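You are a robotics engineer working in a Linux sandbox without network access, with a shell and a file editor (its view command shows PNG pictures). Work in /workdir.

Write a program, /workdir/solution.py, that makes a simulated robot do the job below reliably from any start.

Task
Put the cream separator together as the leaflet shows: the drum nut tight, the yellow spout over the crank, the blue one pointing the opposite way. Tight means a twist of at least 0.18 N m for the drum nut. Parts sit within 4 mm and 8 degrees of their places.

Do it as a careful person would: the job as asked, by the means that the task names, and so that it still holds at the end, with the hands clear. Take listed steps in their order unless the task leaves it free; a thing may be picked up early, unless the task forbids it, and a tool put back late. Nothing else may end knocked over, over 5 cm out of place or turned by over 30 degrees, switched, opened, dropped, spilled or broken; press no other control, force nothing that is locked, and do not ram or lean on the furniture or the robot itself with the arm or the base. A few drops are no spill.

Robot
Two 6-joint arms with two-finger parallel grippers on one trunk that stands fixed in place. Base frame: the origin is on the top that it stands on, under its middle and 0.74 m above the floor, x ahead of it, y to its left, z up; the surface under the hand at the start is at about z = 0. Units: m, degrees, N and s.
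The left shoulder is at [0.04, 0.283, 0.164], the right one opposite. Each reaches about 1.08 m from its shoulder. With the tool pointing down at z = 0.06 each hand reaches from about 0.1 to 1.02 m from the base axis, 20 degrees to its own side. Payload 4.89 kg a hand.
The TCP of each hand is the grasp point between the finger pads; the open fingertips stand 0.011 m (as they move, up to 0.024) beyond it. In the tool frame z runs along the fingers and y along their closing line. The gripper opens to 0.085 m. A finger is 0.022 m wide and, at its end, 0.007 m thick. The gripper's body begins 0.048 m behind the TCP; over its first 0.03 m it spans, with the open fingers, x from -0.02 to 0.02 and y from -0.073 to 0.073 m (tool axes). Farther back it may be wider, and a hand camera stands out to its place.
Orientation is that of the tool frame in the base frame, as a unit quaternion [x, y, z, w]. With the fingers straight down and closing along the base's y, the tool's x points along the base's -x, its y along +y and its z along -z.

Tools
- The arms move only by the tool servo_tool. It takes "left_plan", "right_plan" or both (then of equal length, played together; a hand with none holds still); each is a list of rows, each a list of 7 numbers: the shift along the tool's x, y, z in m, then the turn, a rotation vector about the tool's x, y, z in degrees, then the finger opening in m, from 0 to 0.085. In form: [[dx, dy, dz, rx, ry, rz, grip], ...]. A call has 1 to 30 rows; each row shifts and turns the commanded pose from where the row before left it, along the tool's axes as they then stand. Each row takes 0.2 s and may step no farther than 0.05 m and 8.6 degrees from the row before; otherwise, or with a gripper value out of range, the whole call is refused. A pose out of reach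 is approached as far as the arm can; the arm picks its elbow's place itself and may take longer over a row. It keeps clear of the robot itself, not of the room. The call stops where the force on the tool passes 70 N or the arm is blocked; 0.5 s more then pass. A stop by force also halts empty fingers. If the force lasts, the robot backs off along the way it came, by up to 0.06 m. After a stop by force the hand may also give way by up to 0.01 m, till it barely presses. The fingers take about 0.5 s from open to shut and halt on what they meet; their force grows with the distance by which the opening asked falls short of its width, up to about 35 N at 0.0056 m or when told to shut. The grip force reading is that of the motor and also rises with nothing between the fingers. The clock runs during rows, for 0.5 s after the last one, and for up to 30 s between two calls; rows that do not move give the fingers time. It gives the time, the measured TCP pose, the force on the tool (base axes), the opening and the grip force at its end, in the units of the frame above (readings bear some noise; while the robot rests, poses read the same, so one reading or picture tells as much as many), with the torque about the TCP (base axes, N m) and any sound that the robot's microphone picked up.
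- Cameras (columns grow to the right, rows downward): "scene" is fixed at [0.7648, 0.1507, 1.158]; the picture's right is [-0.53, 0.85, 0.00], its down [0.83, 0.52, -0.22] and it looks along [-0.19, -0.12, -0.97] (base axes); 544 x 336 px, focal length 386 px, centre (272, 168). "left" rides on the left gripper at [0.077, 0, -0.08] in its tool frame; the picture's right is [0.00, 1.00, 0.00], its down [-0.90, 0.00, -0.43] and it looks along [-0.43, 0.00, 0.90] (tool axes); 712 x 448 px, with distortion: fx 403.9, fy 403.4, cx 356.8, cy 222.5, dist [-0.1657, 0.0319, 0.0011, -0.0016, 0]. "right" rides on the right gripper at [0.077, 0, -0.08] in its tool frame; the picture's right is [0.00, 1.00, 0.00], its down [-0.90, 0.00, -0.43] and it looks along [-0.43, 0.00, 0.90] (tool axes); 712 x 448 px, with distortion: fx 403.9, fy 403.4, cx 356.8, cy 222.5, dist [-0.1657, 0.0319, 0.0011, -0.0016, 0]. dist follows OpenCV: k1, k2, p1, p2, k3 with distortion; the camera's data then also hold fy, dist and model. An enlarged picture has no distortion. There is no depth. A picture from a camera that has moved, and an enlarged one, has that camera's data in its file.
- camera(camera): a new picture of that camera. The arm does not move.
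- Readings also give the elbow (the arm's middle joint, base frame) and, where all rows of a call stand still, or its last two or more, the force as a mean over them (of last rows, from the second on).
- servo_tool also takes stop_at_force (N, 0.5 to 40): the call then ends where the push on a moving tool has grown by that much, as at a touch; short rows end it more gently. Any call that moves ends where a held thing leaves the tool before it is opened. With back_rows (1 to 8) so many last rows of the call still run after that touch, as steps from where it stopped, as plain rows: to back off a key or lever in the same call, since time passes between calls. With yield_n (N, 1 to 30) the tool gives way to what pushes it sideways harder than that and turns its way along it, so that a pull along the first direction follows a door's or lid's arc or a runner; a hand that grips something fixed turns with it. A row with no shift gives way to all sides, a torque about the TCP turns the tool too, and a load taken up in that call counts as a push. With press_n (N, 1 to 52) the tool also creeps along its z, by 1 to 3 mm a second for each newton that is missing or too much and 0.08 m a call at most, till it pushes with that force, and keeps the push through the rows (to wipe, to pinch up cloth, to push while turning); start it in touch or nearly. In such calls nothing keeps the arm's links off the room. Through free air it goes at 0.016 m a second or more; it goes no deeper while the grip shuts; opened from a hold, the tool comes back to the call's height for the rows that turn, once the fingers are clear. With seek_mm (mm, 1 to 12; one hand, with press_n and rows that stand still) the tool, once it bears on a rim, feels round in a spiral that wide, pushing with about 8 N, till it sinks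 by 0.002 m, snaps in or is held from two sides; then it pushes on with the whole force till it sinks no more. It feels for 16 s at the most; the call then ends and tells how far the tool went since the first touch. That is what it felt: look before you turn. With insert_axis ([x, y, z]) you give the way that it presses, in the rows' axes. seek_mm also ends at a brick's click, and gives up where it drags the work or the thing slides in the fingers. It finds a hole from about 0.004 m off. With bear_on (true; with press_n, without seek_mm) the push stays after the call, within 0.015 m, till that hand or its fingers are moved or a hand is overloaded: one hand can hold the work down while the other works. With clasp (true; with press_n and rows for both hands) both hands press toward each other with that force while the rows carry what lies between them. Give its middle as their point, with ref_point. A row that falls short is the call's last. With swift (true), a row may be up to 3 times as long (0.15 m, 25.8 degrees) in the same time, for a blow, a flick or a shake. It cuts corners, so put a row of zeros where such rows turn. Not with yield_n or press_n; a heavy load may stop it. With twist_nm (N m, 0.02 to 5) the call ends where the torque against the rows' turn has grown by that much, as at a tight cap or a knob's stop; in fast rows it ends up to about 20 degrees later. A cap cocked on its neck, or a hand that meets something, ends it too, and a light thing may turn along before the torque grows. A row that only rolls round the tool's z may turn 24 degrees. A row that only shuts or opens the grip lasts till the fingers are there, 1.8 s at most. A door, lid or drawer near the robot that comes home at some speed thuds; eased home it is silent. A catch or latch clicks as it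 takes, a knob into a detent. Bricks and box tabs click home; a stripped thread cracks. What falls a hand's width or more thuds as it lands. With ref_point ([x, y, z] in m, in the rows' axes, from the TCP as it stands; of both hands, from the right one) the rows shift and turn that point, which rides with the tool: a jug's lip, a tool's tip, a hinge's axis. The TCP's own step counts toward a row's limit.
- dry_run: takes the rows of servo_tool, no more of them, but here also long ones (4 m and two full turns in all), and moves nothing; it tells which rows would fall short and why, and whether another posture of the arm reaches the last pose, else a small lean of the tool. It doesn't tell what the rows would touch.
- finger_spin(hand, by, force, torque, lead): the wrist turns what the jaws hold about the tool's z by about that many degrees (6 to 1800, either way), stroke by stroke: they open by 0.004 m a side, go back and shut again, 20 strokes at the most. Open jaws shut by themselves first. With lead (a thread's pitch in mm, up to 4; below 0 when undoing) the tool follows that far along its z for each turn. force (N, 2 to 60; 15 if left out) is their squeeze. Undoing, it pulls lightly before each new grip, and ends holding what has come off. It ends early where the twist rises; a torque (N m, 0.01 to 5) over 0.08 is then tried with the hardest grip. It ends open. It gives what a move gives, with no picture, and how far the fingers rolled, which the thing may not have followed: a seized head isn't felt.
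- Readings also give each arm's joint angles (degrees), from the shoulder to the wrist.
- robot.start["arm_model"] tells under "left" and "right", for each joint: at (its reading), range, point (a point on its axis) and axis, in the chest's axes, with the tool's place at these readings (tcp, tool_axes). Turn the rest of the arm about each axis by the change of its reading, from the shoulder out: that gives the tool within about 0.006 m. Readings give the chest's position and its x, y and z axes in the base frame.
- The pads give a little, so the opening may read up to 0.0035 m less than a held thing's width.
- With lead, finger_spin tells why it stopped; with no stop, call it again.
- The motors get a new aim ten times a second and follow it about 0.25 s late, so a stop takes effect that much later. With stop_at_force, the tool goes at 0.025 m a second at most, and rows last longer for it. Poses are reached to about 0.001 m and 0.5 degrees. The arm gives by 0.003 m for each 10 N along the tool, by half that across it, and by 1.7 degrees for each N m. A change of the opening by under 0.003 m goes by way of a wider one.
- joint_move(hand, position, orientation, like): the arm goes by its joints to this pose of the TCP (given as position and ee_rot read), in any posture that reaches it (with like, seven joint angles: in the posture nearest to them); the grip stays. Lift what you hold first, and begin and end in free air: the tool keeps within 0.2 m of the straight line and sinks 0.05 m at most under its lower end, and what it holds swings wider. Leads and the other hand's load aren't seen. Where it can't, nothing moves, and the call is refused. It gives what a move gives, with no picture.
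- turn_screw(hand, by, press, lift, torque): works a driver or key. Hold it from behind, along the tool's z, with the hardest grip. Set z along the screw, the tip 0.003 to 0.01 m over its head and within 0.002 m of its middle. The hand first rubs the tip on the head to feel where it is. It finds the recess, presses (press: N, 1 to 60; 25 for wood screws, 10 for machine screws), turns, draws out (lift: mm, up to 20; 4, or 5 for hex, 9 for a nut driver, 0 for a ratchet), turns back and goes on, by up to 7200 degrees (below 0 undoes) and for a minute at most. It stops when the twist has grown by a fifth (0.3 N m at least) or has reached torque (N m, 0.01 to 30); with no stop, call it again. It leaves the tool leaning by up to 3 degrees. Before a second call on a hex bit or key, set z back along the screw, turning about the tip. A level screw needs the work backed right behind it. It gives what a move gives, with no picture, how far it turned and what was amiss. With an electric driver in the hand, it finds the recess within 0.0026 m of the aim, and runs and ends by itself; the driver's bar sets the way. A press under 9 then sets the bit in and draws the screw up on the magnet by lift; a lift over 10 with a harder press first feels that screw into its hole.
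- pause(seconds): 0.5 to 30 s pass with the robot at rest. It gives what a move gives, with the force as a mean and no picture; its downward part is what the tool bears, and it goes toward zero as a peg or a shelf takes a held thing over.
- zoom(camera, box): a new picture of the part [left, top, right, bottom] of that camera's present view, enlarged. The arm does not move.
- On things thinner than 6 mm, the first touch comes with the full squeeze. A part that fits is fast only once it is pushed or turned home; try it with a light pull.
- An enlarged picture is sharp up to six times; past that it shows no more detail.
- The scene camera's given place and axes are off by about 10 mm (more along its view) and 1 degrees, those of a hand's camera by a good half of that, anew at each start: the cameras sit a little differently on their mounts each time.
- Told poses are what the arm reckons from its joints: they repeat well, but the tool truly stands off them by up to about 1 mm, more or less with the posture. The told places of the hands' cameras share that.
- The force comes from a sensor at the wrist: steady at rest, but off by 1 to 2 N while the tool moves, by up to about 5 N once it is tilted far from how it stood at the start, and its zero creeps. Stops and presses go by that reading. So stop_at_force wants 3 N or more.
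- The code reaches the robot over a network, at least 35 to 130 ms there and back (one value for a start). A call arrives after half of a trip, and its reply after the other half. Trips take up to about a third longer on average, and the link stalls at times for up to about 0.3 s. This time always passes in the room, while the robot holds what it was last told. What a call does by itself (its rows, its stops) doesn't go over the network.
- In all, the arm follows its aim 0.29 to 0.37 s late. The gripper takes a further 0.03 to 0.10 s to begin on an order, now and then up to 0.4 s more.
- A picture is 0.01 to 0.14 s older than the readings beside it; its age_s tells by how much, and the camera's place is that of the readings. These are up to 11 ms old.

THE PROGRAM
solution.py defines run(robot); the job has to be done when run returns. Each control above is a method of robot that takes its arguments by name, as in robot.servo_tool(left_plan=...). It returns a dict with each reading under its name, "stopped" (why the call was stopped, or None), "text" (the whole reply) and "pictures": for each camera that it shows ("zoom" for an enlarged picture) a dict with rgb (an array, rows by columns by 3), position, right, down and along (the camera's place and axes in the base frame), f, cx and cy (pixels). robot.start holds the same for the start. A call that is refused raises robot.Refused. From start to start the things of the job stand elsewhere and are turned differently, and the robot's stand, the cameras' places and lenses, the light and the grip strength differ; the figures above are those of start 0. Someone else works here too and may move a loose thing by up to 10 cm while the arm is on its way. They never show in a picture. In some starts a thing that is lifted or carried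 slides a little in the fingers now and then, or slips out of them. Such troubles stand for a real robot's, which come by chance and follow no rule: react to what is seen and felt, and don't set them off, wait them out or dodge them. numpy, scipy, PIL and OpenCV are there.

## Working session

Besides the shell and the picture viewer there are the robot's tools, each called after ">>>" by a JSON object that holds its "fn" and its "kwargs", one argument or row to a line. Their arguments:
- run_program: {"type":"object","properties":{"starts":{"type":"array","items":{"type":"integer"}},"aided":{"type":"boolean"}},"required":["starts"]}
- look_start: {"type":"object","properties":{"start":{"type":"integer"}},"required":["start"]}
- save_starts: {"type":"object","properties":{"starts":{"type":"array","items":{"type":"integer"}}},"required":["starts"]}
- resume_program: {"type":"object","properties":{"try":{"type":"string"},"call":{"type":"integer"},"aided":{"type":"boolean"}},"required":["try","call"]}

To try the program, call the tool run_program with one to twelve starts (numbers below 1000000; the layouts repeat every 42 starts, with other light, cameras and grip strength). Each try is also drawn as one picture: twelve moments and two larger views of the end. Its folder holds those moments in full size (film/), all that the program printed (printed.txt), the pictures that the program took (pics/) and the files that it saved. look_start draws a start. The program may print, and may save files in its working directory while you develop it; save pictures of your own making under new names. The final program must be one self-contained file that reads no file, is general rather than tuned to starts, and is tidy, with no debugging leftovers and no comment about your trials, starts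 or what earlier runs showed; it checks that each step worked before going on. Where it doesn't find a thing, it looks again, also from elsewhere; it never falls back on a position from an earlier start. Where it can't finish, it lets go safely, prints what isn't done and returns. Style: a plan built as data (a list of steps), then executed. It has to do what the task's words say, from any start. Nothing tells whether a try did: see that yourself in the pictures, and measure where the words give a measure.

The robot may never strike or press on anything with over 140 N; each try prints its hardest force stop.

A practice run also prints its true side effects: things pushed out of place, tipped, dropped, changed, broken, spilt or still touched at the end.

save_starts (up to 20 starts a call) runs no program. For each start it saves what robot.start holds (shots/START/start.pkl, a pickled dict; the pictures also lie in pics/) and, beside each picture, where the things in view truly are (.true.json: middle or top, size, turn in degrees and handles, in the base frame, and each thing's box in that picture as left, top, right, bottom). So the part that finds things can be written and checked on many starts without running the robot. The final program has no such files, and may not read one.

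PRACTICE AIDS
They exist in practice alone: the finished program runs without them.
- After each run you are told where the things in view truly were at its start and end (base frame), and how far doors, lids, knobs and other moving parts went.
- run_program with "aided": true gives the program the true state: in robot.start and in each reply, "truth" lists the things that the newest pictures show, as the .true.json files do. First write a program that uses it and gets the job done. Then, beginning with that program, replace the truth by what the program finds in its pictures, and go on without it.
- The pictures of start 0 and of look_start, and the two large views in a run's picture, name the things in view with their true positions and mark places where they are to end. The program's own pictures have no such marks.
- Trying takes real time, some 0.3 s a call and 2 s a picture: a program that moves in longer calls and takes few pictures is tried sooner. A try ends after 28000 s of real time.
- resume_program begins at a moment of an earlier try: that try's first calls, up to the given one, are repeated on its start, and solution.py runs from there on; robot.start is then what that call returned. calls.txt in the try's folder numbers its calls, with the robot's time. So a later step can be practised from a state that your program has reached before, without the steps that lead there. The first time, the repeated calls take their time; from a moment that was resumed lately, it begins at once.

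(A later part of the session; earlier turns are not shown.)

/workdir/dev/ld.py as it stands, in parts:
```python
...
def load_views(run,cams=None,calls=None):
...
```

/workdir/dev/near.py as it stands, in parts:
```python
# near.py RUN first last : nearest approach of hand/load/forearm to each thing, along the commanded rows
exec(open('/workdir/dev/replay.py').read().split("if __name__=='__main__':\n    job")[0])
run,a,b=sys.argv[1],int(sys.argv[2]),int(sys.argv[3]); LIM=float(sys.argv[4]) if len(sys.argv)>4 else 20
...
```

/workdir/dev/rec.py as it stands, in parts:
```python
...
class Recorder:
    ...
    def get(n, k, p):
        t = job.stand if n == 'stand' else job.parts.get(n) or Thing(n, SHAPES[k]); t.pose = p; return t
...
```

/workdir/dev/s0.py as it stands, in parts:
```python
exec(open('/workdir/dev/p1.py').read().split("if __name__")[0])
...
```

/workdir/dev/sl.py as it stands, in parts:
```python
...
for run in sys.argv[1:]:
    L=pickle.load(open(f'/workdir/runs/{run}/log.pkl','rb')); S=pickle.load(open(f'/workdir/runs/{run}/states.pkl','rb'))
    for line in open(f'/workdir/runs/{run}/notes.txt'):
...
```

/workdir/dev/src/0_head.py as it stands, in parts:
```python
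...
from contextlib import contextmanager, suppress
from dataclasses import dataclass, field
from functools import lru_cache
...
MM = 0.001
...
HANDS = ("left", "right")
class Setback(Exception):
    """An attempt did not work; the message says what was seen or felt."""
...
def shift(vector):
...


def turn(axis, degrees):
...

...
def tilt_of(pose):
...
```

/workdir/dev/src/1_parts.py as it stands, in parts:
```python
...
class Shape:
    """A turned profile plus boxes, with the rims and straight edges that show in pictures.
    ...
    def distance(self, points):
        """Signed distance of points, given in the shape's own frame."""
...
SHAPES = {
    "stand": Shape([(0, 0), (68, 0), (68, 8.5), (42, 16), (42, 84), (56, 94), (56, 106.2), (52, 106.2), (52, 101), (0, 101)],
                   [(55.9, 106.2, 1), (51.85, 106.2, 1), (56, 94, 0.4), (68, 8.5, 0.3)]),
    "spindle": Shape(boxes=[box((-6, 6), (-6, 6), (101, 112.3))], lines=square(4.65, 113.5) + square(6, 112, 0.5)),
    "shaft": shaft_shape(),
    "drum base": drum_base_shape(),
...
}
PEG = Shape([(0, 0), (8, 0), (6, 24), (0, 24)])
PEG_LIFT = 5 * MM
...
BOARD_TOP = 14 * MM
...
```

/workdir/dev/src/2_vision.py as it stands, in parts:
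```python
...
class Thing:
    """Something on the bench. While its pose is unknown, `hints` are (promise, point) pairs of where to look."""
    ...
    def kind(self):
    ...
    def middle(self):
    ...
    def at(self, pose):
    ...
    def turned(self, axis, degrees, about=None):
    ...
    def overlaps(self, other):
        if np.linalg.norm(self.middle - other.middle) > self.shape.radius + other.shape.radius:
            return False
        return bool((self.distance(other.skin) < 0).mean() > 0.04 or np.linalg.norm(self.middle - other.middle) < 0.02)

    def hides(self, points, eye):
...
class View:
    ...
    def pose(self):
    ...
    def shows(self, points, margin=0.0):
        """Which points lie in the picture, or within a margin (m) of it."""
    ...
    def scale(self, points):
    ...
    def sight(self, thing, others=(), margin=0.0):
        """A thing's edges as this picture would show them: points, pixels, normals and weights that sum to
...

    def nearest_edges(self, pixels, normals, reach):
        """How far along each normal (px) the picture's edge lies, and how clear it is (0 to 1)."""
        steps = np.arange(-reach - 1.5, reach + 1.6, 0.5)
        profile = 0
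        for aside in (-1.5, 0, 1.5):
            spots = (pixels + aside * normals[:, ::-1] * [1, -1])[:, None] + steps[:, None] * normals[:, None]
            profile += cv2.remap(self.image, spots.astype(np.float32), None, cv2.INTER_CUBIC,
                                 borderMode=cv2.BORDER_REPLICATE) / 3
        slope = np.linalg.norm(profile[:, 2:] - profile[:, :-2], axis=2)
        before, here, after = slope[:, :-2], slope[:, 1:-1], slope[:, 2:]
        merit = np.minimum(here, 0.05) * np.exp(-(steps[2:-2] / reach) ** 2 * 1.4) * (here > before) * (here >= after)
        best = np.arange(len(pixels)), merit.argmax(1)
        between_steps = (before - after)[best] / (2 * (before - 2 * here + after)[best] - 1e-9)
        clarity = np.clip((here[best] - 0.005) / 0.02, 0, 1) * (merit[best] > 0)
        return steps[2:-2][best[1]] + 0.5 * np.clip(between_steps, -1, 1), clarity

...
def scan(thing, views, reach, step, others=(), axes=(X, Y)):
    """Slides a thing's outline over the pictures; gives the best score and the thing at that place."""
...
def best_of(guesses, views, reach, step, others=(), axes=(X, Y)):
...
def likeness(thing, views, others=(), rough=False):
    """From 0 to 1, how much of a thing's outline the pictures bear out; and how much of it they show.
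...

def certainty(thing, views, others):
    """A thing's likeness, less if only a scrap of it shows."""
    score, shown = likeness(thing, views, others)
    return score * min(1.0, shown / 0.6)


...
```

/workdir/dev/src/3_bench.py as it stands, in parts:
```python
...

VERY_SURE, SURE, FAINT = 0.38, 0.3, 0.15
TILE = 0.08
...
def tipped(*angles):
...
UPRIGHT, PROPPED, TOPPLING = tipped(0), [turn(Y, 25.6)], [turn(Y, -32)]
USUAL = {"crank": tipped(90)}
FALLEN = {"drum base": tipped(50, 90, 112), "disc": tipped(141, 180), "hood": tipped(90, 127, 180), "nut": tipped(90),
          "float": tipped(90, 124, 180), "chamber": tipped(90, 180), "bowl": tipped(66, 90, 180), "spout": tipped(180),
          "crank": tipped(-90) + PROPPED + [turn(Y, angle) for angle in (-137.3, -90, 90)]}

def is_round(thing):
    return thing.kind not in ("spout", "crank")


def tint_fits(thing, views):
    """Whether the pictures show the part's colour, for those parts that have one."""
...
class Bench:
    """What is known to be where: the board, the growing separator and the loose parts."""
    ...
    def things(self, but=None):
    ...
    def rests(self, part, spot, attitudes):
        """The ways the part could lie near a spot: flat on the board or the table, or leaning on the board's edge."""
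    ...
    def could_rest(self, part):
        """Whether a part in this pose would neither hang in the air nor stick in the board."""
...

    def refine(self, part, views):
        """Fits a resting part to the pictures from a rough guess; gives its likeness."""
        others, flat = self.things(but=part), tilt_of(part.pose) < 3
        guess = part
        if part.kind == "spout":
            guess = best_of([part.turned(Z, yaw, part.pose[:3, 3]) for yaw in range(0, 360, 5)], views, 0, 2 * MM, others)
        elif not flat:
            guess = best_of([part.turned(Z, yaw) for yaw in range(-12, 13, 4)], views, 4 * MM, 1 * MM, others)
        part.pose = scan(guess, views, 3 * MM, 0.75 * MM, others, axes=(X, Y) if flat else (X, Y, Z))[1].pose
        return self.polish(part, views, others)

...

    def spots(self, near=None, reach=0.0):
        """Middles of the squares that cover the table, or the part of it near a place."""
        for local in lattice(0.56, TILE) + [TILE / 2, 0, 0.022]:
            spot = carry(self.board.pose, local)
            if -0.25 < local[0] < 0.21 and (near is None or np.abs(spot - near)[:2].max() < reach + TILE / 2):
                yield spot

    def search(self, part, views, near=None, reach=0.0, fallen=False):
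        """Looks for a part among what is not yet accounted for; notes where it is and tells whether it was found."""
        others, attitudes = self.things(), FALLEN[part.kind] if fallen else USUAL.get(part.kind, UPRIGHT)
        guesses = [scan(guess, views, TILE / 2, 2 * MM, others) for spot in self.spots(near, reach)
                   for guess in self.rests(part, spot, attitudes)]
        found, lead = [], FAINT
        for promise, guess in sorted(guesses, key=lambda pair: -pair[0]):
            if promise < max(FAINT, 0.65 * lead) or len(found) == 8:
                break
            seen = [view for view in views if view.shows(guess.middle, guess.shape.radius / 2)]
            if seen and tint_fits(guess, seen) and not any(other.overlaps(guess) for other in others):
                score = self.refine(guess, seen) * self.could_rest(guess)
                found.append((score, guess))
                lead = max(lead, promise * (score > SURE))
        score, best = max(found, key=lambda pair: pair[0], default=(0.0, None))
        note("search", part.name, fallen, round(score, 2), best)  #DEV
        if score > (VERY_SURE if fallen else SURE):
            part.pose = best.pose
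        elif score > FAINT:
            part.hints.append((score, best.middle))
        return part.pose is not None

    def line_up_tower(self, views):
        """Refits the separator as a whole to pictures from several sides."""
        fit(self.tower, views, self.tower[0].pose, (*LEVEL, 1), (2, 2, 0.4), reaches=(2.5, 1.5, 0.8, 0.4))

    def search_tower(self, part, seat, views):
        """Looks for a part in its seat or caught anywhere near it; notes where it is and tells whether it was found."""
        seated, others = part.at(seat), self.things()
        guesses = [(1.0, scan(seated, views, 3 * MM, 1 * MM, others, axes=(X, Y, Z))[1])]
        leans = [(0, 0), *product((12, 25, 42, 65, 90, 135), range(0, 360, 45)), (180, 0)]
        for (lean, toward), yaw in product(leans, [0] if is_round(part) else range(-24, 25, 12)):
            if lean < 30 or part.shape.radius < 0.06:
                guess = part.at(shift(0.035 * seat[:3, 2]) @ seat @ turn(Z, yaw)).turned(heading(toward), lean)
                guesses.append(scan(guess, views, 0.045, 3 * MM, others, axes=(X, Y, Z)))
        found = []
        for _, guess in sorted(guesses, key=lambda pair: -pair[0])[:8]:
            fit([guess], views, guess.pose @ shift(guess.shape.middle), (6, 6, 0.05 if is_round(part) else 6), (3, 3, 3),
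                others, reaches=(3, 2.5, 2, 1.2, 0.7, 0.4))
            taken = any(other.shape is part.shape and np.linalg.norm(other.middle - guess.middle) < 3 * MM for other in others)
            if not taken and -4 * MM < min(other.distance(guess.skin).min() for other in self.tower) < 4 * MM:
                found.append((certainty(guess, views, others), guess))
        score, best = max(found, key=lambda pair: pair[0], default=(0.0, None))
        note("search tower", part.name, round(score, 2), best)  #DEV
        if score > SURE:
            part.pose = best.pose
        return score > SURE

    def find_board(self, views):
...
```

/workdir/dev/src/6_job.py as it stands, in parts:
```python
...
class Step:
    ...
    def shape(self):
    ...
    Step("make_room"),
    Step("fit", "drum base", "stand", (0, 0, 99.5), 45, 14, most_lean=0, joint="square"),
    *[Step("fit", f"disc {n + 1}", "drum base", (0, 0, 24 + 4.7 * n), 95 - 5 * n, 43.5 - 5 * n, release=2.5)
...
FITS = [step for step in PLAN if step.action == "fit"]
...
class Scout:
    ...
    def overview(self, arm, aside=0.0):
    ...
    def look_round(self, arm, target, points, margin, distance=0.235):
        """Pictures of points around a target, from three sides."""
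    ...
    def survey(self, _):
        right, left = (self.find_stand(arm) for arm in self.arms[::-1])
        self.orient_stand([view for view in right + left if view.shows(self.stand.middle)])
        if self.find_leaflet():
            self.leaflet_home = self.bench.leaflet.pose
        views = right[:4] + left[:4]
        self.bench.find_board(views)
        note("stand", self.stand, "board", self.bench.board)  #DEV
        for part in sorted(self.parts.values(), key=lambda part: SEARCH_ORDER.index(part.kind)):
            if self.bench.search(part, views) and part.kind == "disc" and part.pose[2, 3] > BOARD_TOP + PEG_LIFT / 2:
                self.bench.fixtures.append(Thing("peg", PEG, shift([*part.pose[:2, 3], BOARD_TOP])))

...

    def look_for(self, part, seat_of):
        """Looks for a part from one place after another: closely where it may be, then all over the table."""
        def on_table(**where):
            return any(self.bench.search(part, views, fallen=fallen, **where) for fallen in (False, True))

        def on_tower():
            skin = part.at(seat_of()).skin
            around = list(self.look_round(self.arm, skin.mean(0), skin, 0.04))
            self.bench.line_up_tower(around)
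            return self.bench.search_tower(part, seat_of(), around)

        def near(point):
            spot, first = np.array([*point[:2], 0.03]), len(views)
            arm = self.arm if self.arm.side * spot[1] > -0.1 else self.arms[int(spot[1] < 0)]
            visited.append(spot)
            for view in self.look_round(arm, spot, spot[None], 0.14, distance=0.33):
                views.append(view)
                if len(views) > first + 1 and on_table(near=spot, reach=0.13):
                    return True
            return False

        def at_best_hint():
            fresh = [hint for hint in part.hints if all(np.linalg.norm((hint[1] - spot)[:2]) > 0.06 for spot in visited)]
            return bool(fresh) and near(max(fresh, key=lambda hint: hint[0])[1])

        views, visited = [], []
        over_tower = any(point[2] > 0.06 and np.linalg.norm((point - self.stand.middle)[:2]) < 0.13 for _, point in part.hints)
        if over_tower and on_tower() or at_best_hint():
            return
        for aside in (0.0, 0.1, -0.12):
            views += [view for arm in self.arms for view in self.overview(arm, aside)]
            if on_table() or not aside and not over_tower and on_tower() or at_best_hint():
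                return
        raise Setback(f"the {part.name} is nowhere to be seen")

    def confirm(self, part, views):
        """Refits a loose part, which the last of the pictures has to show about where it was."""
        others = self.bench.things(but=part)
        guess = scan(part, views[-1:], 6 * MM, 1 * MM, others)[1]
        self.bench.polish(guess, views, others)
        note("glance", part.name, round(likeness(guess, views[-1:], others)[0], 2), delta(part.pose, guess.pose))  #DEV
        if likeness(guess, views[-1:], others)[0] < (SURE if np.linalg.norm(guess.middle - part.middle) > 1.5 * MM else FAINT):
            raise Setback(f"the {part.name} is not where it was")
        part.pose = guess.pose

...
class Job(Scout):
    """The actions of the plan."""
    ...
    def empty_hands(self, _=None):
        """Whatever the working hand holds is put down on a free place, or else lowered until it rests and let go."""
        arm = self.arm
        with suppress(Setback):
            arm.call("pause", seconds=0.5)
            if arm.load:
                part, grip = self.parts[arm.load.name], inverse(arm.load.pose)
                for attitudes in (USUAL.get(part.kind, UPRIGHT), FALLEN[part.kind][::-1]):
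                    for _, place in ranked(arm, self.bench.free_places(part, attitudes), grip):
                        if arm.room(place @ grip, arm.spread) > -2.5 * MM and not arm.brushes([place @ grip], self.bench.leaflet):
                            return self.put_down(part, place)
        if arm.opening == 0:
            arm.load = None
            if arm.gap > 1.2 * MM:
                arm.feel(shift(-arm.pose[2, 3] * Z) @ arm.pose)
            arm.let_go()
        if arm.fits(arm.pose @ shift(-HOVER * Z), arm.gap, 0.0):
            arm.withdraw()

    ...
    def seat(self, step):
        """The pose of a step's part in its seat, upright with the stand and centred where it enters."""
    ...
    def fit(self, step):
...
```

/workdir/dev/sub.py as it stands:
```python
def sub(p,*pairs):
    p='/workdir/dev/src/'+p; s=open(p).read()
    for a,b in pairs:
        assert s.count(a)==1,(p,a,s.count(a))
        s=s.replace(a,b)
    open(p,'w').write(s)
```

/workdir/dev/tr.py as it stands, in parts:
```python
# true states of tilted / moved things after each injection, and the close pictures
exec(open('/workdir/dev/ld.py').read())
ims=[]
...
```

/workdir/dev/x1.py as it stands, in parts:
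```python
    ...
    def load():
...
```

View /tmp/a.png

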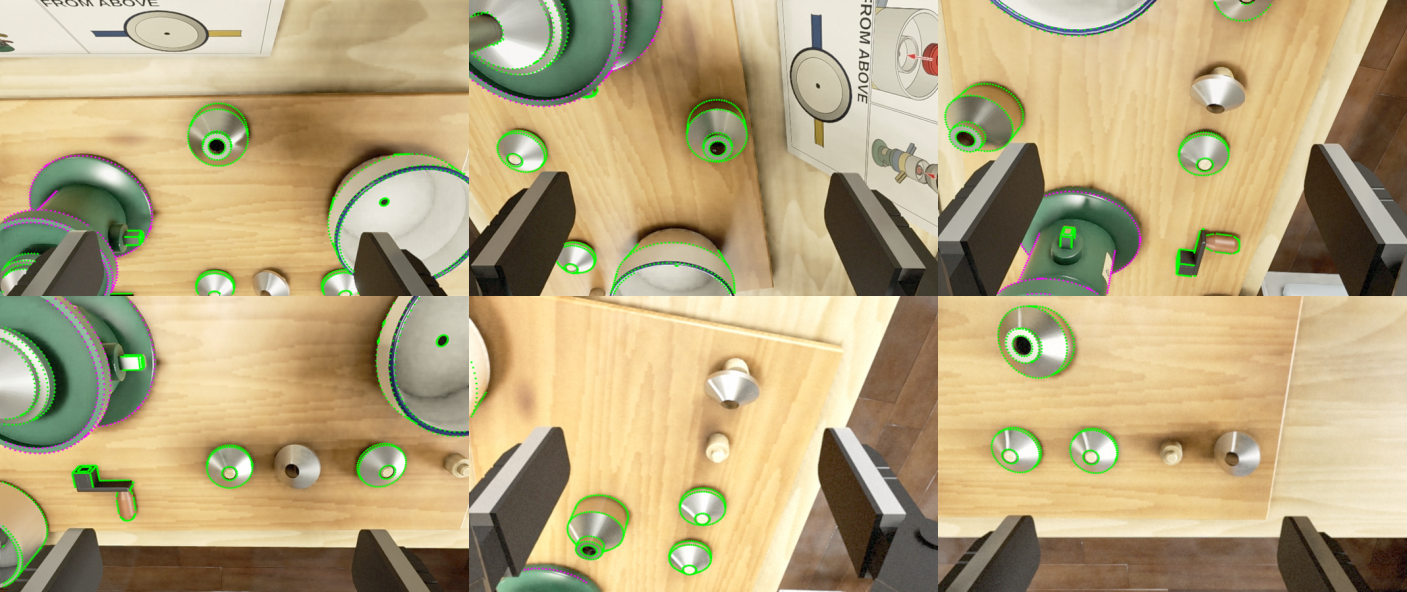

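```bash
cd /workdir; cp -r dev/src dev/src_ctx7a; python3 - <<'P'
exec(open('dev/sub.py').read())
sub('0_head.py',('from dataclasses import','from copy import copy\nfrom dataclasses import'))
sub('1_parts.py',('PEG = Shape([(0, 0), (8, 0), (6, 24), (0, 24)])','PEG = Shape([(0, 0), (9.5, 0), (9.5, 16), (5.5, 16), (5.5, 24), (0, 24)], [(9.5, 16, 1), (5.5, 24, 1)])'))
sub('2_vision.py',
('''        return bool((self.distance(other.skin) < 0).mean() > 0.04 or np.linalg.norm(self.middle - other.middle) < 0.02)
''','''        concentric = self.shape is not PEG and np.linalg.norm(self.middle - other.middle) < 0.012
        return bool(concentric or (self.distance(other.skin) < -0.5 * MM).mean() > 0.04)
'''),
('''    def nearest_edges(self''','''    def without(self, things):
        """This picture with the outlines of known things blanked, so that they can't be taken for another's."""
        view, keep = copy(self), np.ones(self.image.shape, np.float32)
        for points, pixels, _, _ in (self.sight(thing, things) for thing in things):
            for pixel, radius in zip(pixels.round().astype(int), 1.5 + 1.2 * MM * self.scale(points)):
                cv2.circle(keep, pixel, round(radius), (0, 0, 1), -1)
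        view.fields = [edges * cv2.resize(keep, edges.shape[1::-1], interpolation=cv2.INTER_AREA) for edges in self.fields]
        return view

    def nearest_edges(self'''),
('''def certainty(thing, views, others):
    """A thing's likeness, less if only a scrap of it shows."""
    score, shown = likeness(thing, views, others)
    return score * min(1.0, shown / 0.6)''','''def certainty(thing, views, others, enough=0.6):
    """A thing's likeness, less if not enough of it shows; a whole outline in one picture counts 1."""
    score, shown = likeness(thing, views, others)
    return score * min(1.0, shown / enough)'''))
s=open('dev/src/3_bench.py').read()
a=s.index('    def refine(self'); b=s.index('    def spots(self')
s=s[:a]+'''    def refine(self, part, views, others):
        """Fits a resting part to the pictures from a rough guess."""
        flat = tilt_of(part.pose) < 3
        rolls = range(0, {"spout": 360, "drum base": 90}.get(part.kind, 5), 5)
        guess = best_of([part.at(part.pose @ turn(Z, roll)) for roll in rolls], views, 0, 2 * MM, others)
        for axis in () if flat else (Z, X, Y):
            guess = best_of([guess.turned(axis, angle) for angle in range(-12, 13, 4)], views, 4 * MM, 1 * MM, others)
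        part.pose = scan(guess, views, 3 * MM, 0.75 * MM, others, axes=(X, Y) if flat else (X, Y, Z))[1].pose
        self.polish(part, views, others)

    @staticmethod
    def polish(part, views, others):
        tilt, rise = (1, 2 if part.kind == "disc" else 1) if tilt_of(part.pose) < 3 else (6, 3)
        fit([part], views, part.pose @ shift(part.shape.middle), (tilt, tilt, 0.05 if is_round(part) else 6),
            (3, 3, rise), others, reaches=(2.5, 2, 1.2, 0.7, 0.4))

'''+s[b:]
a=s.index('    def search(self'); b=s.index('    def line_up_tower(self')
s=s[:a]+'''    def finds(self, part, views, attitudes, spots):
        """The likeliest places of a part that rests in one of these attitudes, each with its certainty."""
        others, usual, lead = self.things(), attitudes is usual_for(part), FAINT
        step = 2 * MM if usual else max(2 * MM, part.shape.radius / 18)
        guesses = [scan(guess, views, TILE / 2, step, others) for spot in spots for guess in self.rests(part, spot, attitudes)]
        for promise, guess in sorted(guesses, key=lambda pair: -pair[0]):
            if promise < max(FAINT, 0.65 * lead):
                break
            seen = [view for view in views if view.shows(guess.middle, guess.shape.radius / 2)]
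            if seen and tint_fits(guess, seen) and not any(other.overlaps(guess) for other in others):
                self.refine(guess, seen, others)
                score = certainty(guess, seen, others, 0.6 if usual else 1.2) * self.could_rest(guess)
                lead = max(lead, promise * (score > SURE))
                yield score, guess

    def search(self, part, views, stages, near=None):
        """Looks for a part among what is not yet accounted for, in one set of attitudes after another."""
        views, found = [view.without(self.things()) for view in views], []
        for attitudes in stages:
            found += islice(self.finds(part, views, attitudes, self.spots(near)), 8)
            if any(score > CERTAIN for score, _ in found):
                break
        return self.accept(part, found)

    @staticmethod
    def accept(part, found):
        """Takes the best find for a part's place if it is good enough, else as a hint; tells which."""
        score, best = max(found, key=lambda pair: pair[0], default=(0.0, None))
        note("search", part.name, round(score, 2), best)  #DEV
        if score > SURE:
            part.pose = best.pose
        elif score > FAINT:
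            part.hints.append((score, best.middle))
        return score > SURE

'''+s[b:]
open('dev/src/3_bench.py','w').write(s)
sub('3_bench.py',
('VERY_SURE, SURE, FAINT = 0.38, 0.3, 0.15','CERTAIN, SURE, FAINT = 0.5, 0.3, 0.15'),
('''    def spots(self, near=None, reach=0.0):''','''    def spots(self, near=None):'''),
('np.abs(spot - near)[:2].max() < reach + TILE / 2):','np.abs(spot - near)[:2].max() < 2 * TILE):'),
('USUAL = {"crank": tipped(90)}\n','ON_ITS_SIDE = tipped(90)\n'),
('''def is_round(thing):''','''def usual_for(part):
    return ON_ITS_SIDE if part.kind == "crank" else UPRIGHT


def askew(part):
    """How a part may lie when it leans on something."""
    if part.kind != "crank":
        return tipped(*range(12, 180, 13))
    return [turn(axis, 16) @ attitude for axis in (X, -X, Y, -Y) for attitude in ON_ITS_SIDE + FALLEN["crank"]]


def is_round(thing):'''),
('''        """Looks for a part in its seat or caught anywhere near it; notes where it is and tells whether it was found."""
        seated, others = part.at(seat), self.things()
        guesses = [(1.0, scan(seated, views, 3 * MM, 1 * MM, others, axes=(X, Y, Z))[1])]
''','''        """Looks for a part in its seat or caught anywhere near it."""
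        others, found, guesses = self.things(), [], []
        seated = scan(part.at(seat), views, 3 * MM, 1 * MM, others, axes=(X, Y, Z))[1]
        blanked = [view.without(others) for view in views]
'''),
('guesses.append(scan(guess, views, 0.045','guesses.append(scan(guess, blanked, 0.045'),
('''        found = []
        for _, guess in sorted(guesses, key=lambda pair: -pair[0])[:8]:
''','''        for _, guess in [(1.0, seated), *sorted(guesses, key=lambda pair: -pair[0])[:8]]:
'''),
('''                found.append((certainty(guess, views, others), guess))
        score, best = max(found, key=lambda pair: pair[0], default=(0.0, None))
        note("search tower", part.name, round(score, 2), best)  #DEV
        if score > SURE:
            part.pose = best.pose
        return score > SURE
''','''                found.append((certainty(guess, views if guess is seated else blanked, others, 1.2), guess))
        return self.accept(part, found)
'''))
s=open('dev/src/6_job.py').read()
a=s.index('    def look_for(self'); b=s.index('    def confirm(self')
s=s[:a]+'''    def look_for(self, part, seat_of):
        """Looks for a part from one place after another: closely where it may be, then all over the table."""
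        def on_tower():
            skin = part.at(seat_of()).skin
            around = list(self.look_round(self.arm, skin.mean(0), skin, 0.04))
            self.bench.line_up_tower(around)
            return self.bench.search_tower(part, seat_of(), around)

        def at_best_hint():
            fresh = [hint for hint in part.hints if all(np.linalg.norm((hint[1] - spot)[:2]) > 0.06 for spot in visited)]
            if not fresh:
                return False
            visited.append(spot := np.array([*max(fresh, key=lambda hint: hint[0])[1][:2], 0.03]))
            arm = self.arm if self.arm.side * spot[1] > -0.1 else self.arms[int(spot[1] < 0)]
            around = list(self.look_round(arm, spot, spot[None], 0.14, distance=0.33))
            return self.bench.search(part, around, stages, spot)

        def on_table(aside):
            return self.bench.search(part, [view for arm in self.arms for view in self.overview(arm, aside)], stages[:2])

        stages, visited = (usual_for(part), FALLEN[part.kind], askew(part)), []
        over_tower = any(point[2] > 0.06 and np.linalg.norm((point - self.stand.middle)[:2]) < 0.13 for _, point in part.hints)
        if over_tower and on_tower() or at_best_hint():
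            return
        for aside in (0.0, 0.1, -0.12):
            if on_table(aside) or not aside and not over_tower and on_tower() or at_best_hint():
                return
        raise Setback(f"the {part.name} is nowhere to be seen")

'''+s[b:]
open('dev/src/6_job.py','w').write(s)
sub('6_job.py',('if self.bench.search(part, views) and part.kind == "disc" and part.pose[2, 3] > BOARD_TOP + PEG_LIFT / 2:',
'''found = self.bench.search(part, views, [usual_for(part)])
            if found and part.kind == "disc" and part.pose[2, 3] > BOARD_TOP + PEG_LIFT / 2:'''),
('(USUAL.get(part.kind, UPRIGHT), FALLEN','(usual_for(part), FALLEN'))
P
grep -n "USUAL\|VERY_SURE" dev/src/*.py dev/*.py | cut -c1-120
cat > dev/f1.py <<'P'
# offline look_for stage: run:first:last:kind[:tower]
exec(open('/workdir/dev/ld.py').read())
def note(*a): N.append(a)
def bench_at(run,call,V):
    S=pickle.load(open(f'/workdir/runs/{run}/states.pkl','rb')); s=S[call]; b=Bench(); b.board.pose=s['board']; b.leaflet.pose=s['fixtures'][0][2]
    b.fixtures=[b.leaflet]+[Thing(n,PEG,p) for n,k,p in s['fixtures'][1:]]; b.tower=[Thing(n,SHAPES[k],p) for n,k,p in s['tower']]; b.loose=[Thing(n,SHAPES[k],p) for n,k,p in s['loose']]
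    for v in V: v.camera.mount=s['arms'][HANDS.index(v.hand)][0]
    return b
if __name__=='__main__':
  for a in sys.argv[1:]:
    run,c0,c1,name,*tw=a.split(':'); name=name.replace('_',' '); N=[]; V,_,_,L=load_views(run,calls=range(int(c0),int(c1)+1)); b=bench_at(run,V[-1].call,V); part=next(t for t in b.loose if t.name==name); part.pose=None; t0=time.time()
    if tw:
        j=Job.__new__(Job); j.bench=b; j.stand=b.tower[0]; b.line_up_tower(V); b.search_tower(part,j.seat(next(s for s in FITS if s.part==name)),V)
    else:
        v=V[-1]; ray=v.pose[:3,:3]@np.append((np.array(v.rgb.shape[1::-1])/2-v.centre)/v.focal,1); near=v.pose[:3,3]+ray*(0.03-v.pose[2,3])/ray[2]
        b.search(part,V,(usual_for(part),FALLEN[part.kind],askew(part)),near)
    sc,best=N[-1][2:4]; tr=[t for v in V for t in v.truth or [] if name.split()[0] in t['name'] or name=='drum base' and 'base' in t['name']]
    tr=min(tr,key=lambda t:np.linalg.norm(best.middle-t['centre'])) if tr and best else None
    print(a,len(V),sc,best and (best.middle.round(3),round(tilt_of(best.pose))),'true',tr and (tr['centre'],tr.get('tilt')),'%.0fs'%(time.time()-t0),flush=True)
P
dev/all.sh dev/f1.py 024_start44:123:128:disc_2 024_start44:130:136:disc_2 024_start46:113:118:disc_2 024_start50:98:106:disc_3:t 024_start52:58:63:drum_base 024_start44:58:61:drum_base 024_start46:83:86:disc_1 022_start12:85:91:disc_1 022_start12:92:98:disc_1 022_start12:121:126:disc_1:t 022_start12:469:472:crank 022_start12:555:561:crank:t 023_start18:318:324:crank:t 022_start5:284:289:bowl
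```

```text
024_start44:123:128:disc_2 2 0.6 (array([0.59, 0.22, 0.03]), 29) true ([0.59, 0.218, 0.033], 29) 30s
024_start46:113:118:disc_2 2 0.53 (array([0.64, 0.36, 0.03]), 30) true ([0.642, 0.357, 0.033], 29) 34s
024_start52:58:63:drum_base 3 0.46 (array([0.5 , 0.1 , 0.03]), 112) true ([0.498, 0.1, 0.034], 112) 55s
024_start46:83:86:disc_1 2 0.57 (array([0.6 , 0.17, 0.02]), 0) true ([0.603, 0.171, 0.023], 0) 0s
022_start12:92:98:disc_1 2 0.07 (array([ 0.48, -0.15,  0.02]), 1) true None 32s
022_start12:469:472:crank 2 0.55 (array([0.53, 0.15, 0.03]), 137) true None 20s
023_start18:318:324:crank:t 3 0.5 (array([0.54, 0.02, 0.09]), 93) true None 14s
024_start44:130:136:disc_2 3 0.54 (array([0.59, 0.22, 0.03]), 30) true ([0.59, 0.218, 0.033], 29) 43s
024_start50:98:106:disc_3:t 3 0.0 None true None 4s
024_start44:58:61:drum_base 2 0.5 (array([0.49, 0.16, 0.05]), 48) true ([0.49, 0.161, 0.051], 48) 37s
022_start12:85:91:disc_1 2 0.12 (array([ 0.39, -0.1 ,  0.01]), 136) true None 29s
022_start12:121:126:disc_1:t 3 0.68 (array([0.54, 0.01, 0.15]), 0) true None 5s
022_start12:555:561:crank:t 3 0.52 (array([0.54, 0.1 , 0.09]), 93) true None 16s
022_start5:284:289:bowl 2 0.75 (array([0.41, 0.33, 0.05]), 0) true None 1s
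```

```bash
cd /workdir; ls; wc -l dev/src/*; cat dev/s1.py; cat dev/runs.txt | head -40
```

```text
dev
pics
runs
shots
solution.py
start0
tab.py
    86 dev/src/0_head.py
   223 dev/src/1_parts.py
   261 dev/src/2_vision.py
   246 dev/src/3_bench.py
   282 dev/src/4_arm.py
   187 dev/src/5_grips.py
   635 dev/src/6_job.py
  1920 total
exec(open('/workdir/dev/s0.py').read())
N=[]
def note(*a): N.append(a)
for run in sys.argv[1:]:
    job,true,R,Lf,V=load(run); views=R[:4]+Lf[:4]; t0=time.time()
    job.bench.find_board(views); b=true.bench.board; o=run
    if run>'013':
        W=[v for v in V if v.focal<400]; job.bench.find_leaflet(W[:2]); sc=N[-1][2]
        o+=' leaf %.2f/%.2f'%(sc[-1],max(x for x in sc if x<sc[-1]-.08))
    for part in sorted(job.parts.values(), key=lambda part: SEARCH_ORDER.index(part.kind)):
        ok=job.bench.search(part,views); sc,best=N[-1][3:5]
        if ok and part.kind=='disc' and part.pose[2,3]>BOARD_TOP+PEG_LIFT/2: job.bench.fixtures.append(Thing("peg", PEG, shift([*part.pose[:2, 3], BOARD_TOP])))
        T=[t for t in true.parts.values() if t.pose is not None and (t.name==part.name or t.kind==part.kind=='disc')]
        d=min([np.linalg.norm(t.middle-best.middle)*1000 for t in T]+[999]) if best else 999
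        if not ok or d>2.5 or sc<.45: o+=' %s:%s%.2f/%.0fmm'%(part.name,'' if ok else 'MISS',sc,d)
    print(o,'%.0fs'%(time.time()-t0),flush=True)
013_start0 013_start8 014_start43 014_start47 014_start48 014_start49 014_start53 014_start54 014_start56 014_start57 014_start60 014_start61 009_start2 009_start4 010_start9
```

```bash
cd /workdir; cat dev/src/0_head.py dev/src/1_parts.py
```

```text
"""Puts the cream separator together in the order of its leaflet.

Parts are found by fitting their outlines to pictures from the hand cameras, whose mounts are
first calibrated on the stand. Moves are checked against a model of the room before they run.
Part drawings are in millimetres; everything else is in metres, degrees and newtons.
"""
from contextlib import contextmanager, suppress
from copy import copy
from dataclasses import dataclass, field
from functools import lru_cache
from heapq import heappop, heappush
from itertools import islice, product, takewhile

import cv2
import numpy as np
from numpy.linalg import inv as inverse
from scipy.spatial.transform import Rotation

MM = 0.001
X, Y, Z = np.eye(3)
HANDS = ("left", "right")


class Setback(Exception):
    """An attempt did not work; the message says what was seen or felt."""


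# ---------------------------------------------------------------- frames

def unit(v):
    return v / np.maximum(np.linalg.norm(v, axis=-1, keepdims=True), 1e-12)


def frame(rotation=np.eye(3), position=(0, 0, 0)):
    pose = np.eye(4)
    pose[:3, :3], pose[:3, 3] = rotation, position
    return pose


def shift(vector):
    return frame(position=vector)


def turn(axis, degrees):
    return frame(cv2.Rodrigues(np.asarray(axis, float) * np.radians(degrees))[0])


def turn_about(point, axis, degrees):
    return shift(point) @ turn(axis, degrees) @ shift(-np.asarray(point))


def carry(pose, points):
    return np.asarray(points) @ pose[:3, :3].T + pose[:3, 3]


def rotation_vector(rotation):
    return Rotation.from_matrix(rotation[:3, :3]).as_rotvec(degrees=True)


def angle_between(a, b):
    return float(np.degrees(np.arccos(np.clip(unit(a) @ unit(b), -1, 1))))


def tilt_of(pose):
    return angle_between(pose[:3, 2], Z)


def heading(azimuth, elevation=0.0):
    a, e = np.radians([azimuth, elevation])
    return np.array([np.cos(a) * np.cos(e), np.sin(a) * np.cos(e), np.sin(e)])


def upright_turn(axis):
    """The smallest turn that brings an axis to the vertical."""
    return turn(unit(np.cross(axis, Z)), angle_between(axis, Z))


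def between(a, b, share):
    pose = a @ turn(rotation_vector(inverse(a) @ b), share)
    pose[:3, 3] = a[:3, 3] + share * (b[:3, 3] - a[:3, 3])
    return pose


DOWN = turn(Y, 180)


# ---------------------------------------------------------------- shapes

def box(xs, ys, zs, pose=np.eye(4)):
    """A box from its extents in mm, as (pose of its middle, half sizes)."""
    extents = np.array([xs, ys, zs], float) * MM
    return pose @ shift(extents.mean(1)), np.abs(extents[:, 1] - extents[:, 0]) / 2


def box_skin(block, spacing):
    pose, half = block
    axes = [np.linspace(-h, h, int(2 * h / spacing) + 2) for h in half]
    points = np.stack(np.meshgrid(*axes), -1).reshape(-1, 3)
    return carry(pose, points[np.isclose(np.abs(points), half).any(1)])


def loop(corners, weight=1.0):
    return [(a, b, weight) for a, b in zip(corners, corners[1:] + corners[:1])]


def square(half, z, weight=1.0):
    return loop([(half, half, z), (-half, half, z), (-half, -half, z), (half, -half, z)], weight)


class Shape:
    """A turned profile plus boxes, with the rims and straight edges that show in pictures.
    With `rounding`, the last box has edges of that radius."""
    CELL = 0.25 * MM

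    def __init__(self, profile=(), rims=(), boxes=(), lines=(), axis=(0, 0), spacing=2.5 * MM, rounding=0.0):
        self.profile = np.array(profile, float).reshape(-1, 2) * MM
        self.axis = np.array([*axis, 0.0]) * MM
        self.boxes, self.rounding = list(boxes), rounding
        edges = [self._rim(r * MM, z * MM, w, spacing) for r, z, w in rims]
        edges += [self._line(np.array(a) * MM, np.array(b) * MM, w, spacing) for a, b, w in lines]
        self.edges = np.vstack(edges) if edges else np.zeros((0, 7))
        skin = [box_skin(b, max(4 * MM, b[1].max() / 8)) for b in self.boxes]
        for a, b in zip(self.profile, self.profile[1:]):
            for r, z in np.linspace(a, b, int(np.linalg.norm(b - a) / (12 * MM)) + 2)[1:]:
                skin.append(self._rim(r, z, 1, 9 * MM)[:, :3])
        self.skin = np.vstack(skin)
        self.middle, self.half = (self.skin.min(0) + self.skin.max(0)) / 2, np.ptp(self.skin, axis=0) / 2
        self.radius = np.linalg.norm(self.skin - self.middle, axis=1).max()
        if len(self.profile):
            self._tabulate_profile()

    def _rim(self, r, z, weight, spacing):
        a = np.linspace(0, 2 * np.pi, int(np.clip(2 * np.pi * r / spacing, 24, 100)), endpoint=False)
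        c, s, one = np.cos(a), np.sin(a), np.ones_like(a)
        points = np.stack([r * c, r * s, z * one], 1) + self.axis
        return np.column_stack([points, -s, c, 0 * one, weight * one])

    @staticmethod
    def _line(a, b, weight, spacing):
        count = int(np.clip(np.linalg.norm(b - a) / spacing, 4, 40))
        points = a + np.outer((np.arange(count) + 1) / (count + 1), b - a)
        return np.column_stack([points, np.tile([*unit(b - a), weight], (count, 1))])

    def _tabulate_profile(self):
        self.corner = np.array([0.0, self.profile[:, 1].min() - 30 * MM])
        columns, rows = ((self.profile.max(0) + 30 * MM - self.corner) / self.CELL).astype(int)
        inside = np.zeros((rows, columns), np.uint8)
        cv2.fillPoly(inside, [np.round((self.profile - self.corner) / self.CELL).astype(np.int32)], 1)
        self.table = self.CELL * (cv2.distanceTransform(1 - inside, cv2.DIST_L2, 0)
                                  - np.maximum(cv2.distanceTransform(inside, cv2.DIST_L2, 0) - 1, 0))

    def distance(self, points):
        """Signed distance of points, given in the shape's own frame."""
        least = np.full(len(points), np.inf)
        if len(self.profile):
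            local = points - self.axis
            cell = (np.stack([np.hypot(local[:, 0], local[:, 1]), local[:, 2]], 1) - self.corner) / self.CELL
            held = np.clip(cell, 0, np.array(self.table.shape[::-1]) - 1)
            column, row = np.round(held).astype(int).T
            least = self.table[row, column] + np.hypot(*(cell - held).T) * self.CELL
        for pose, half in self.boxes:
            over = np.abs(carry(inverse(pose), points)) - half
            least = np.minimum(least, np.linalg.norm(np.maximum(over, 0), axis=1) + np.minimum(over.max(1), 0))
        return least

    def hides(self, points, eye):
        """Which points have some of this shape between them and the eye."""
        length = np.linalg.norm(eye - points, axis=1)
        rays = (eye - points) / length[:, None]
        hidden = np.zeros(len(points), bool)
        nearest = ((self.middle - points) * rays).sum(1)
        chord = self.radius ** 2 - ((self.middle - points) ** 2).sum(1) + nearest ** 2
        near = np.flatnonzero(chord > 0)
        if not len(near):
            return hidden
        points, rays, length = points[near], rays[near], length[near]
        for pose, half in self.boxes:
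            start, way = carry(inverse(pose), points), rays @ pose[:3, :3] + 1e-12
            ends = np.stack([(side * (half - 0.25 * MM) - start) / way for side in (-1, 1)])
            hidden[near] |= np.maximum(ends.min(0).max(1), 0.8 * MM) < np.minimum(ends.max(0).min(1), length)
        if len(self.profile):
            first = np.maximum(nearest[near] - np.sqrt(chord[near]), 1.0 * MM)
            steps = first[:, None] + np.arange(0, 2 * self.radius, 2 * MM)
            local = (points - self.axis)[:, None] + steps[..., None] * rays[:, None]
            cells = [(np.hypot(local[..., 0], local[..., 1]) / self.CELL).astype(np.float32),
                     ((local[..., 2] - self.corner[1]) / self.CELL).astype(np.float32)]
            depth = cv2.remap(self.table, *cells, cv2.INTER_NEAREST, borderValue=1.0)
            hidden[near] |= ((depth < -0.3 * MM) & (steps < length[:, None])).any(1)
        return hidden

    def _rounded_contour(self, eye):
        pose, half = self.boxes[-1]
        inner, eye = half - self.rounding, carry(inverse(pose), eye)
        for along, first, second in product(range(3), (-1, 1), (-1, 1)):
            way, outward = np.eye(3)[along], np.roll([0, first, second], along)
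            for normal in np.outer((-1, 1), unit(np.cross(way, eye - outward * inner))):
                if (normal * outward >= 0).all():
                    ends = [outward * inner + self.rounding * normal + end * way * inner for end in (-1, 1)]
                    yield self._line(*carry(pose, ends), 1.0, 2 * MM)

    def outline(self, eye):
        """Edge samples (point, tangent, weight) that are not hidden by the shape itself."""
        edges = [self.edges, *(self._rounded_contour(eye) if self.rounding else ())]
        local = eye - self.axis
        away, bearing = max(np.hypot(*local[:2]), 1e-6), np.arctan2(local[1], local[0])
        for (r0, z0), (r1, z1) in zip(self.profile, self.profile[1:]):
            if z1 - z0 > 4 * MM and abs(cosine := (r0 + (r1 - r0) * (local[2] - z0) / (z1 - z0)) / away) < 1:
                for a in (bearing - np.arccos(cosine), bearing + np.arccos(cosine)):
                    ends = [self.axis + [r * np.cos(a), r * np.sin(a), z] for r, z in ((r0, z0), (r1, z1))]
                    seen = np.sin(np.radians(angle_between(ends[1] - ends[0], eye - ends[0])))
                    edges.append(self._line(*ends, 0.6 * seen, 2.5 * MM))
        edges = np.vstack(edges)
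        return edges[~self.hides(edges[:, :3], eye)]


def spout_shape():
    slope = turn_about([0.055, 0, 0.027], Y, 6)
    corner = lambda *point: carry(slope, np.array(point) * MM) / MM
    lines = [(corner(57, side * y, z), corner(125, side * y, z), weight)
             for side in (-1, 1) for y, z, weight in ((11, 33, 1.0), (8, 33, 0.5), (11, 20.6, 0.7))]
    return Shape([(34, 6), (45, 6), (45, 0), (49, 0), (51, 2), (51, 5), (56, 5), (56, 38), (52, 38), (52, 10.5),
                  (37.3, 10.5), (37.3, 18), (34, 18)],
                 [(56, 38, 1), (52, 38, 1), (37.3, 18, 0.7), (34, 18, 0.7), (56, 5, 0.5), (34, 6, 0.3)],
                 [box((54, 125), ys, (20.4, top), slope) for ys, top in (((-11, 11), 23), ((-11, -8), 33.3), ((8, 11), 33.3))],
                 lines)


def crank_shape():
    lines = square(9.4, 0) + square(5.5, 0, 0.5) + [((x, y, 0), (x, y, 18), 1) for x, y in product((-9.4, 9.4), repeat=2)]
    lines += [((-7.7, -7.8, 24), (-7.7, 7.8, 24), 1)]
    return Shape([(0, 24), (5.8, 24), (9.2, 35), (9.2, 56), (6, 62), (0, 62)], [(6, 62, 1)],
                 [box((-9.4, 9.4), (-9.4, 9.4), (0, 18)), box((-9.2, 46.9), (-9.3, 9.3), (18, 24))], lines,
                 axis=(38, 0), spacing=1.5 * MM, rounding=1.8 * MM)


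def shaft_shape():
    section = lambda x, half: [(x, y * half, 58.2 + z * half) for y, z in ((1, 1), (-1, 1), (-1, -1), (1, -1))]
    lines = loop(section(68.5, 5)) + loop(section(70, 3.5), 0.7) + list(zip(section(54, 5), section(68.5, 5), [0.8] * 4))
    return Shape(boxes=[box((40, 53), (-12, 12), (46, 70)), box((53, 68.7), (-5, 5), (53.2, 63.2))], lines=lines, spacing=1.2 * MM)


def drum_base_shape():
    upright = [((x, y, 0), (x, y, 16), 1) for x, y in product((-13, 13), repeat=2)]
    return Shape([(0, 16), (29, 16), (29, 23.8), (28.3, 24.5), (7, 24.5), (7, 66), (6, 67), (6, 80), (5, 81), (0, 81)],
                 [(28.6, 24.3, 1), (29, 16.3, 0.5), (5, 81, 1), (7, 66, 0.4), (7, 24.5, 0.4)],
                 [box((-13, 13), (-13, 13), (0, 16))], square(13, 0) + square(7.5, 0, 0.7) + upright)


SHAPES = {
    "stand": Shape([(0, 0), (68, 0), (68, 8.5), (42, 16), (42, 84), (56, 94), (56, 106.2), (52, 106.2), (52, 101), (0, 101)],
                   [(55.9, 106.2, 1), (51.85, 106.2, 1), (56, 94, 0.4), (68, 8.5, 0.3)]),
    "spindle": Shape(boxes=[box((-6, 6), (-6, 6), (101, 112.3))], lines=square(4.65, 113.5) + square(6, 112, 0.5)),
    "shaft": shaft_shape(),
    "drum base": drum_base_shape(),
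    "disc": Shape([(22, 0), (24, 0), (24, 5), (7.75, 18), (7.75, 13)], [(24, 5, 1), (7.75, 18, 1), (24, 0, 0.5)]),
    "hood": Shape([(26, 0), (29, 0), (29, 22.5), (13, 38), (13, 44), (7.75, 44), (7.75, 37), (26, 21)],
                  [(29, 22.5, 0.8), (13, 44, 1), (7.75, 44, 1.5), (29, 0, 0.4), (13, 38, 0.4)]),
    "nut": Shape([(6.2, 0), (12.8, 0), (13.8, 1), (13.8, 13), (12.8, 14), (6.2, 14)],
                 [(6.2, 14, 1), (13.7, 13, 1), (13.7, 1, 1), (6.2, 0, 1)], spacing=1.5 * MM),
    "spout": spout_shape(),
    "chamber": Shape([(0, 21), (45, 21), (45, 0), (49, 0), (51, 2), (51, 5), (56, 5), (56, 56), (52, 56), (52, 25.5),
                      (23.4, 25.5), (23.4, 39.5), (21.6, 39.5), (20.2, 38.3), (20.2, 25.5), (0, 25.5)],
                     [(56, 56, 1), (52, 56, 1), (23.4, 39.5, 1), (20.2, 38.3, 0.6), (3.75, 25.5, 1), (56, 5, 0.4)]),
    "float": Shape([(0, 0), (17, 0), (19, 2), (19, 10), (17, 12), (7, 12), (7, 27), (6, 28), (0, 28)],
                   [(18.9, 10, 1), (18.9, 2, 1), (17, 12, 0.4), (7, 27, 0.6), (6, 28, 0.4)], spacing=2 * MM),
    "bowl": Shape([(0, 3), (45, 3), (45, 0), (49, 0), (51, 2), (51, 5), (56, 5), (69.5, 36), (69.5, 60), (70, 62),
                   (68.3, 64), (66, 62), (66, 39), (53, 9), (0, 7)],
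                  [(70.2, 62, 1), (66.3, 62, 1), (4.75, 7, 1), (69.5, 36, 0.3)]),
    "crank": crank_shape(),
}
PEG = Shape([(0, 0), (9.5, 0), (9.5, 16), (5.5, 16), (5.5, 24), (0, 24)], [(9.5, 16, 1), (5.5, 24, 1)])
PEG_LIFT = 5 * MM
LEAFLET_LEAN = turn(Y, -30)
LEAFLET = Shape(boxes=[box((-3, 0), (-210, 210), (0, 304), LEAFLET_LEAN), box((-193, -3), (-210, 210), (0, 3))],
                lines=loop([(-1, 210, 2), (-152, 210, 263.3), (-152, -210, 263.3), (-1, -210, 2)])
                + loop([(-4, 210, 3), (-193, 210, 3), (-193, -210, 3), (-4, -210, 3)], 0.5)[:3], spacing=10 * MM)
BOARD_HALF = np.array([165, 410]) * MM
BOARD_TOP = 14 * MM
BOARD = Shape(boxes=[box((-165, 165), (-410, 410), (0, 14))], spacing=15 * MM,
              lines=loop([(165, 410, 14), (-165, 410, 14), (-165, -410, 14), (165, -410, 14)]))
HOUSING = Shape(boxes=[box((66, 100), (-20, 20), (-115, -78)), box((-53, 66), (-25, 25), (-122, -80))])


def fingertip(gap):
    """How far the fingertips stand beyond the TCP; they swing forward on their links as they close."""
    return np.sqrt(0.0571 ** 2 - (gap / 2 - 0.0055) ** 2) - 0.0327


def gripper_boxes(gap):
    inner, tip = gap / 2 / MM, fingertip(gap) / MM
    boxes = [box((-20, 20), (-73, 73), (-80, -48))]
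    for side in (-1, 1):
        across = lambda near, far: (side * near, side * far)
        boxes += [box((-11, 11), across(inner, inner + 7.2), (tip - 38, tip)),
                  box((-7.5, 7.5), across(inner + 7, inner + 13.5), (tip - 40, tip - 6.5)),
                  box((-19, 19), across(inner, inner + 33), (tip - 54, tip - 39)),
                  box((-19.5, 19.5), across(max(inner - 12, 0), min(inner + 52, 75)), (-50, tip - 52))]
    return boxes


@lru_cache(maxsize=None)
def gripper_at(millimetres):
    return Shape(boxes=gripper_boxes(millimetres * MM))


def gripper_shape(gap):
    return gripper_at(round(gap / MM))
```

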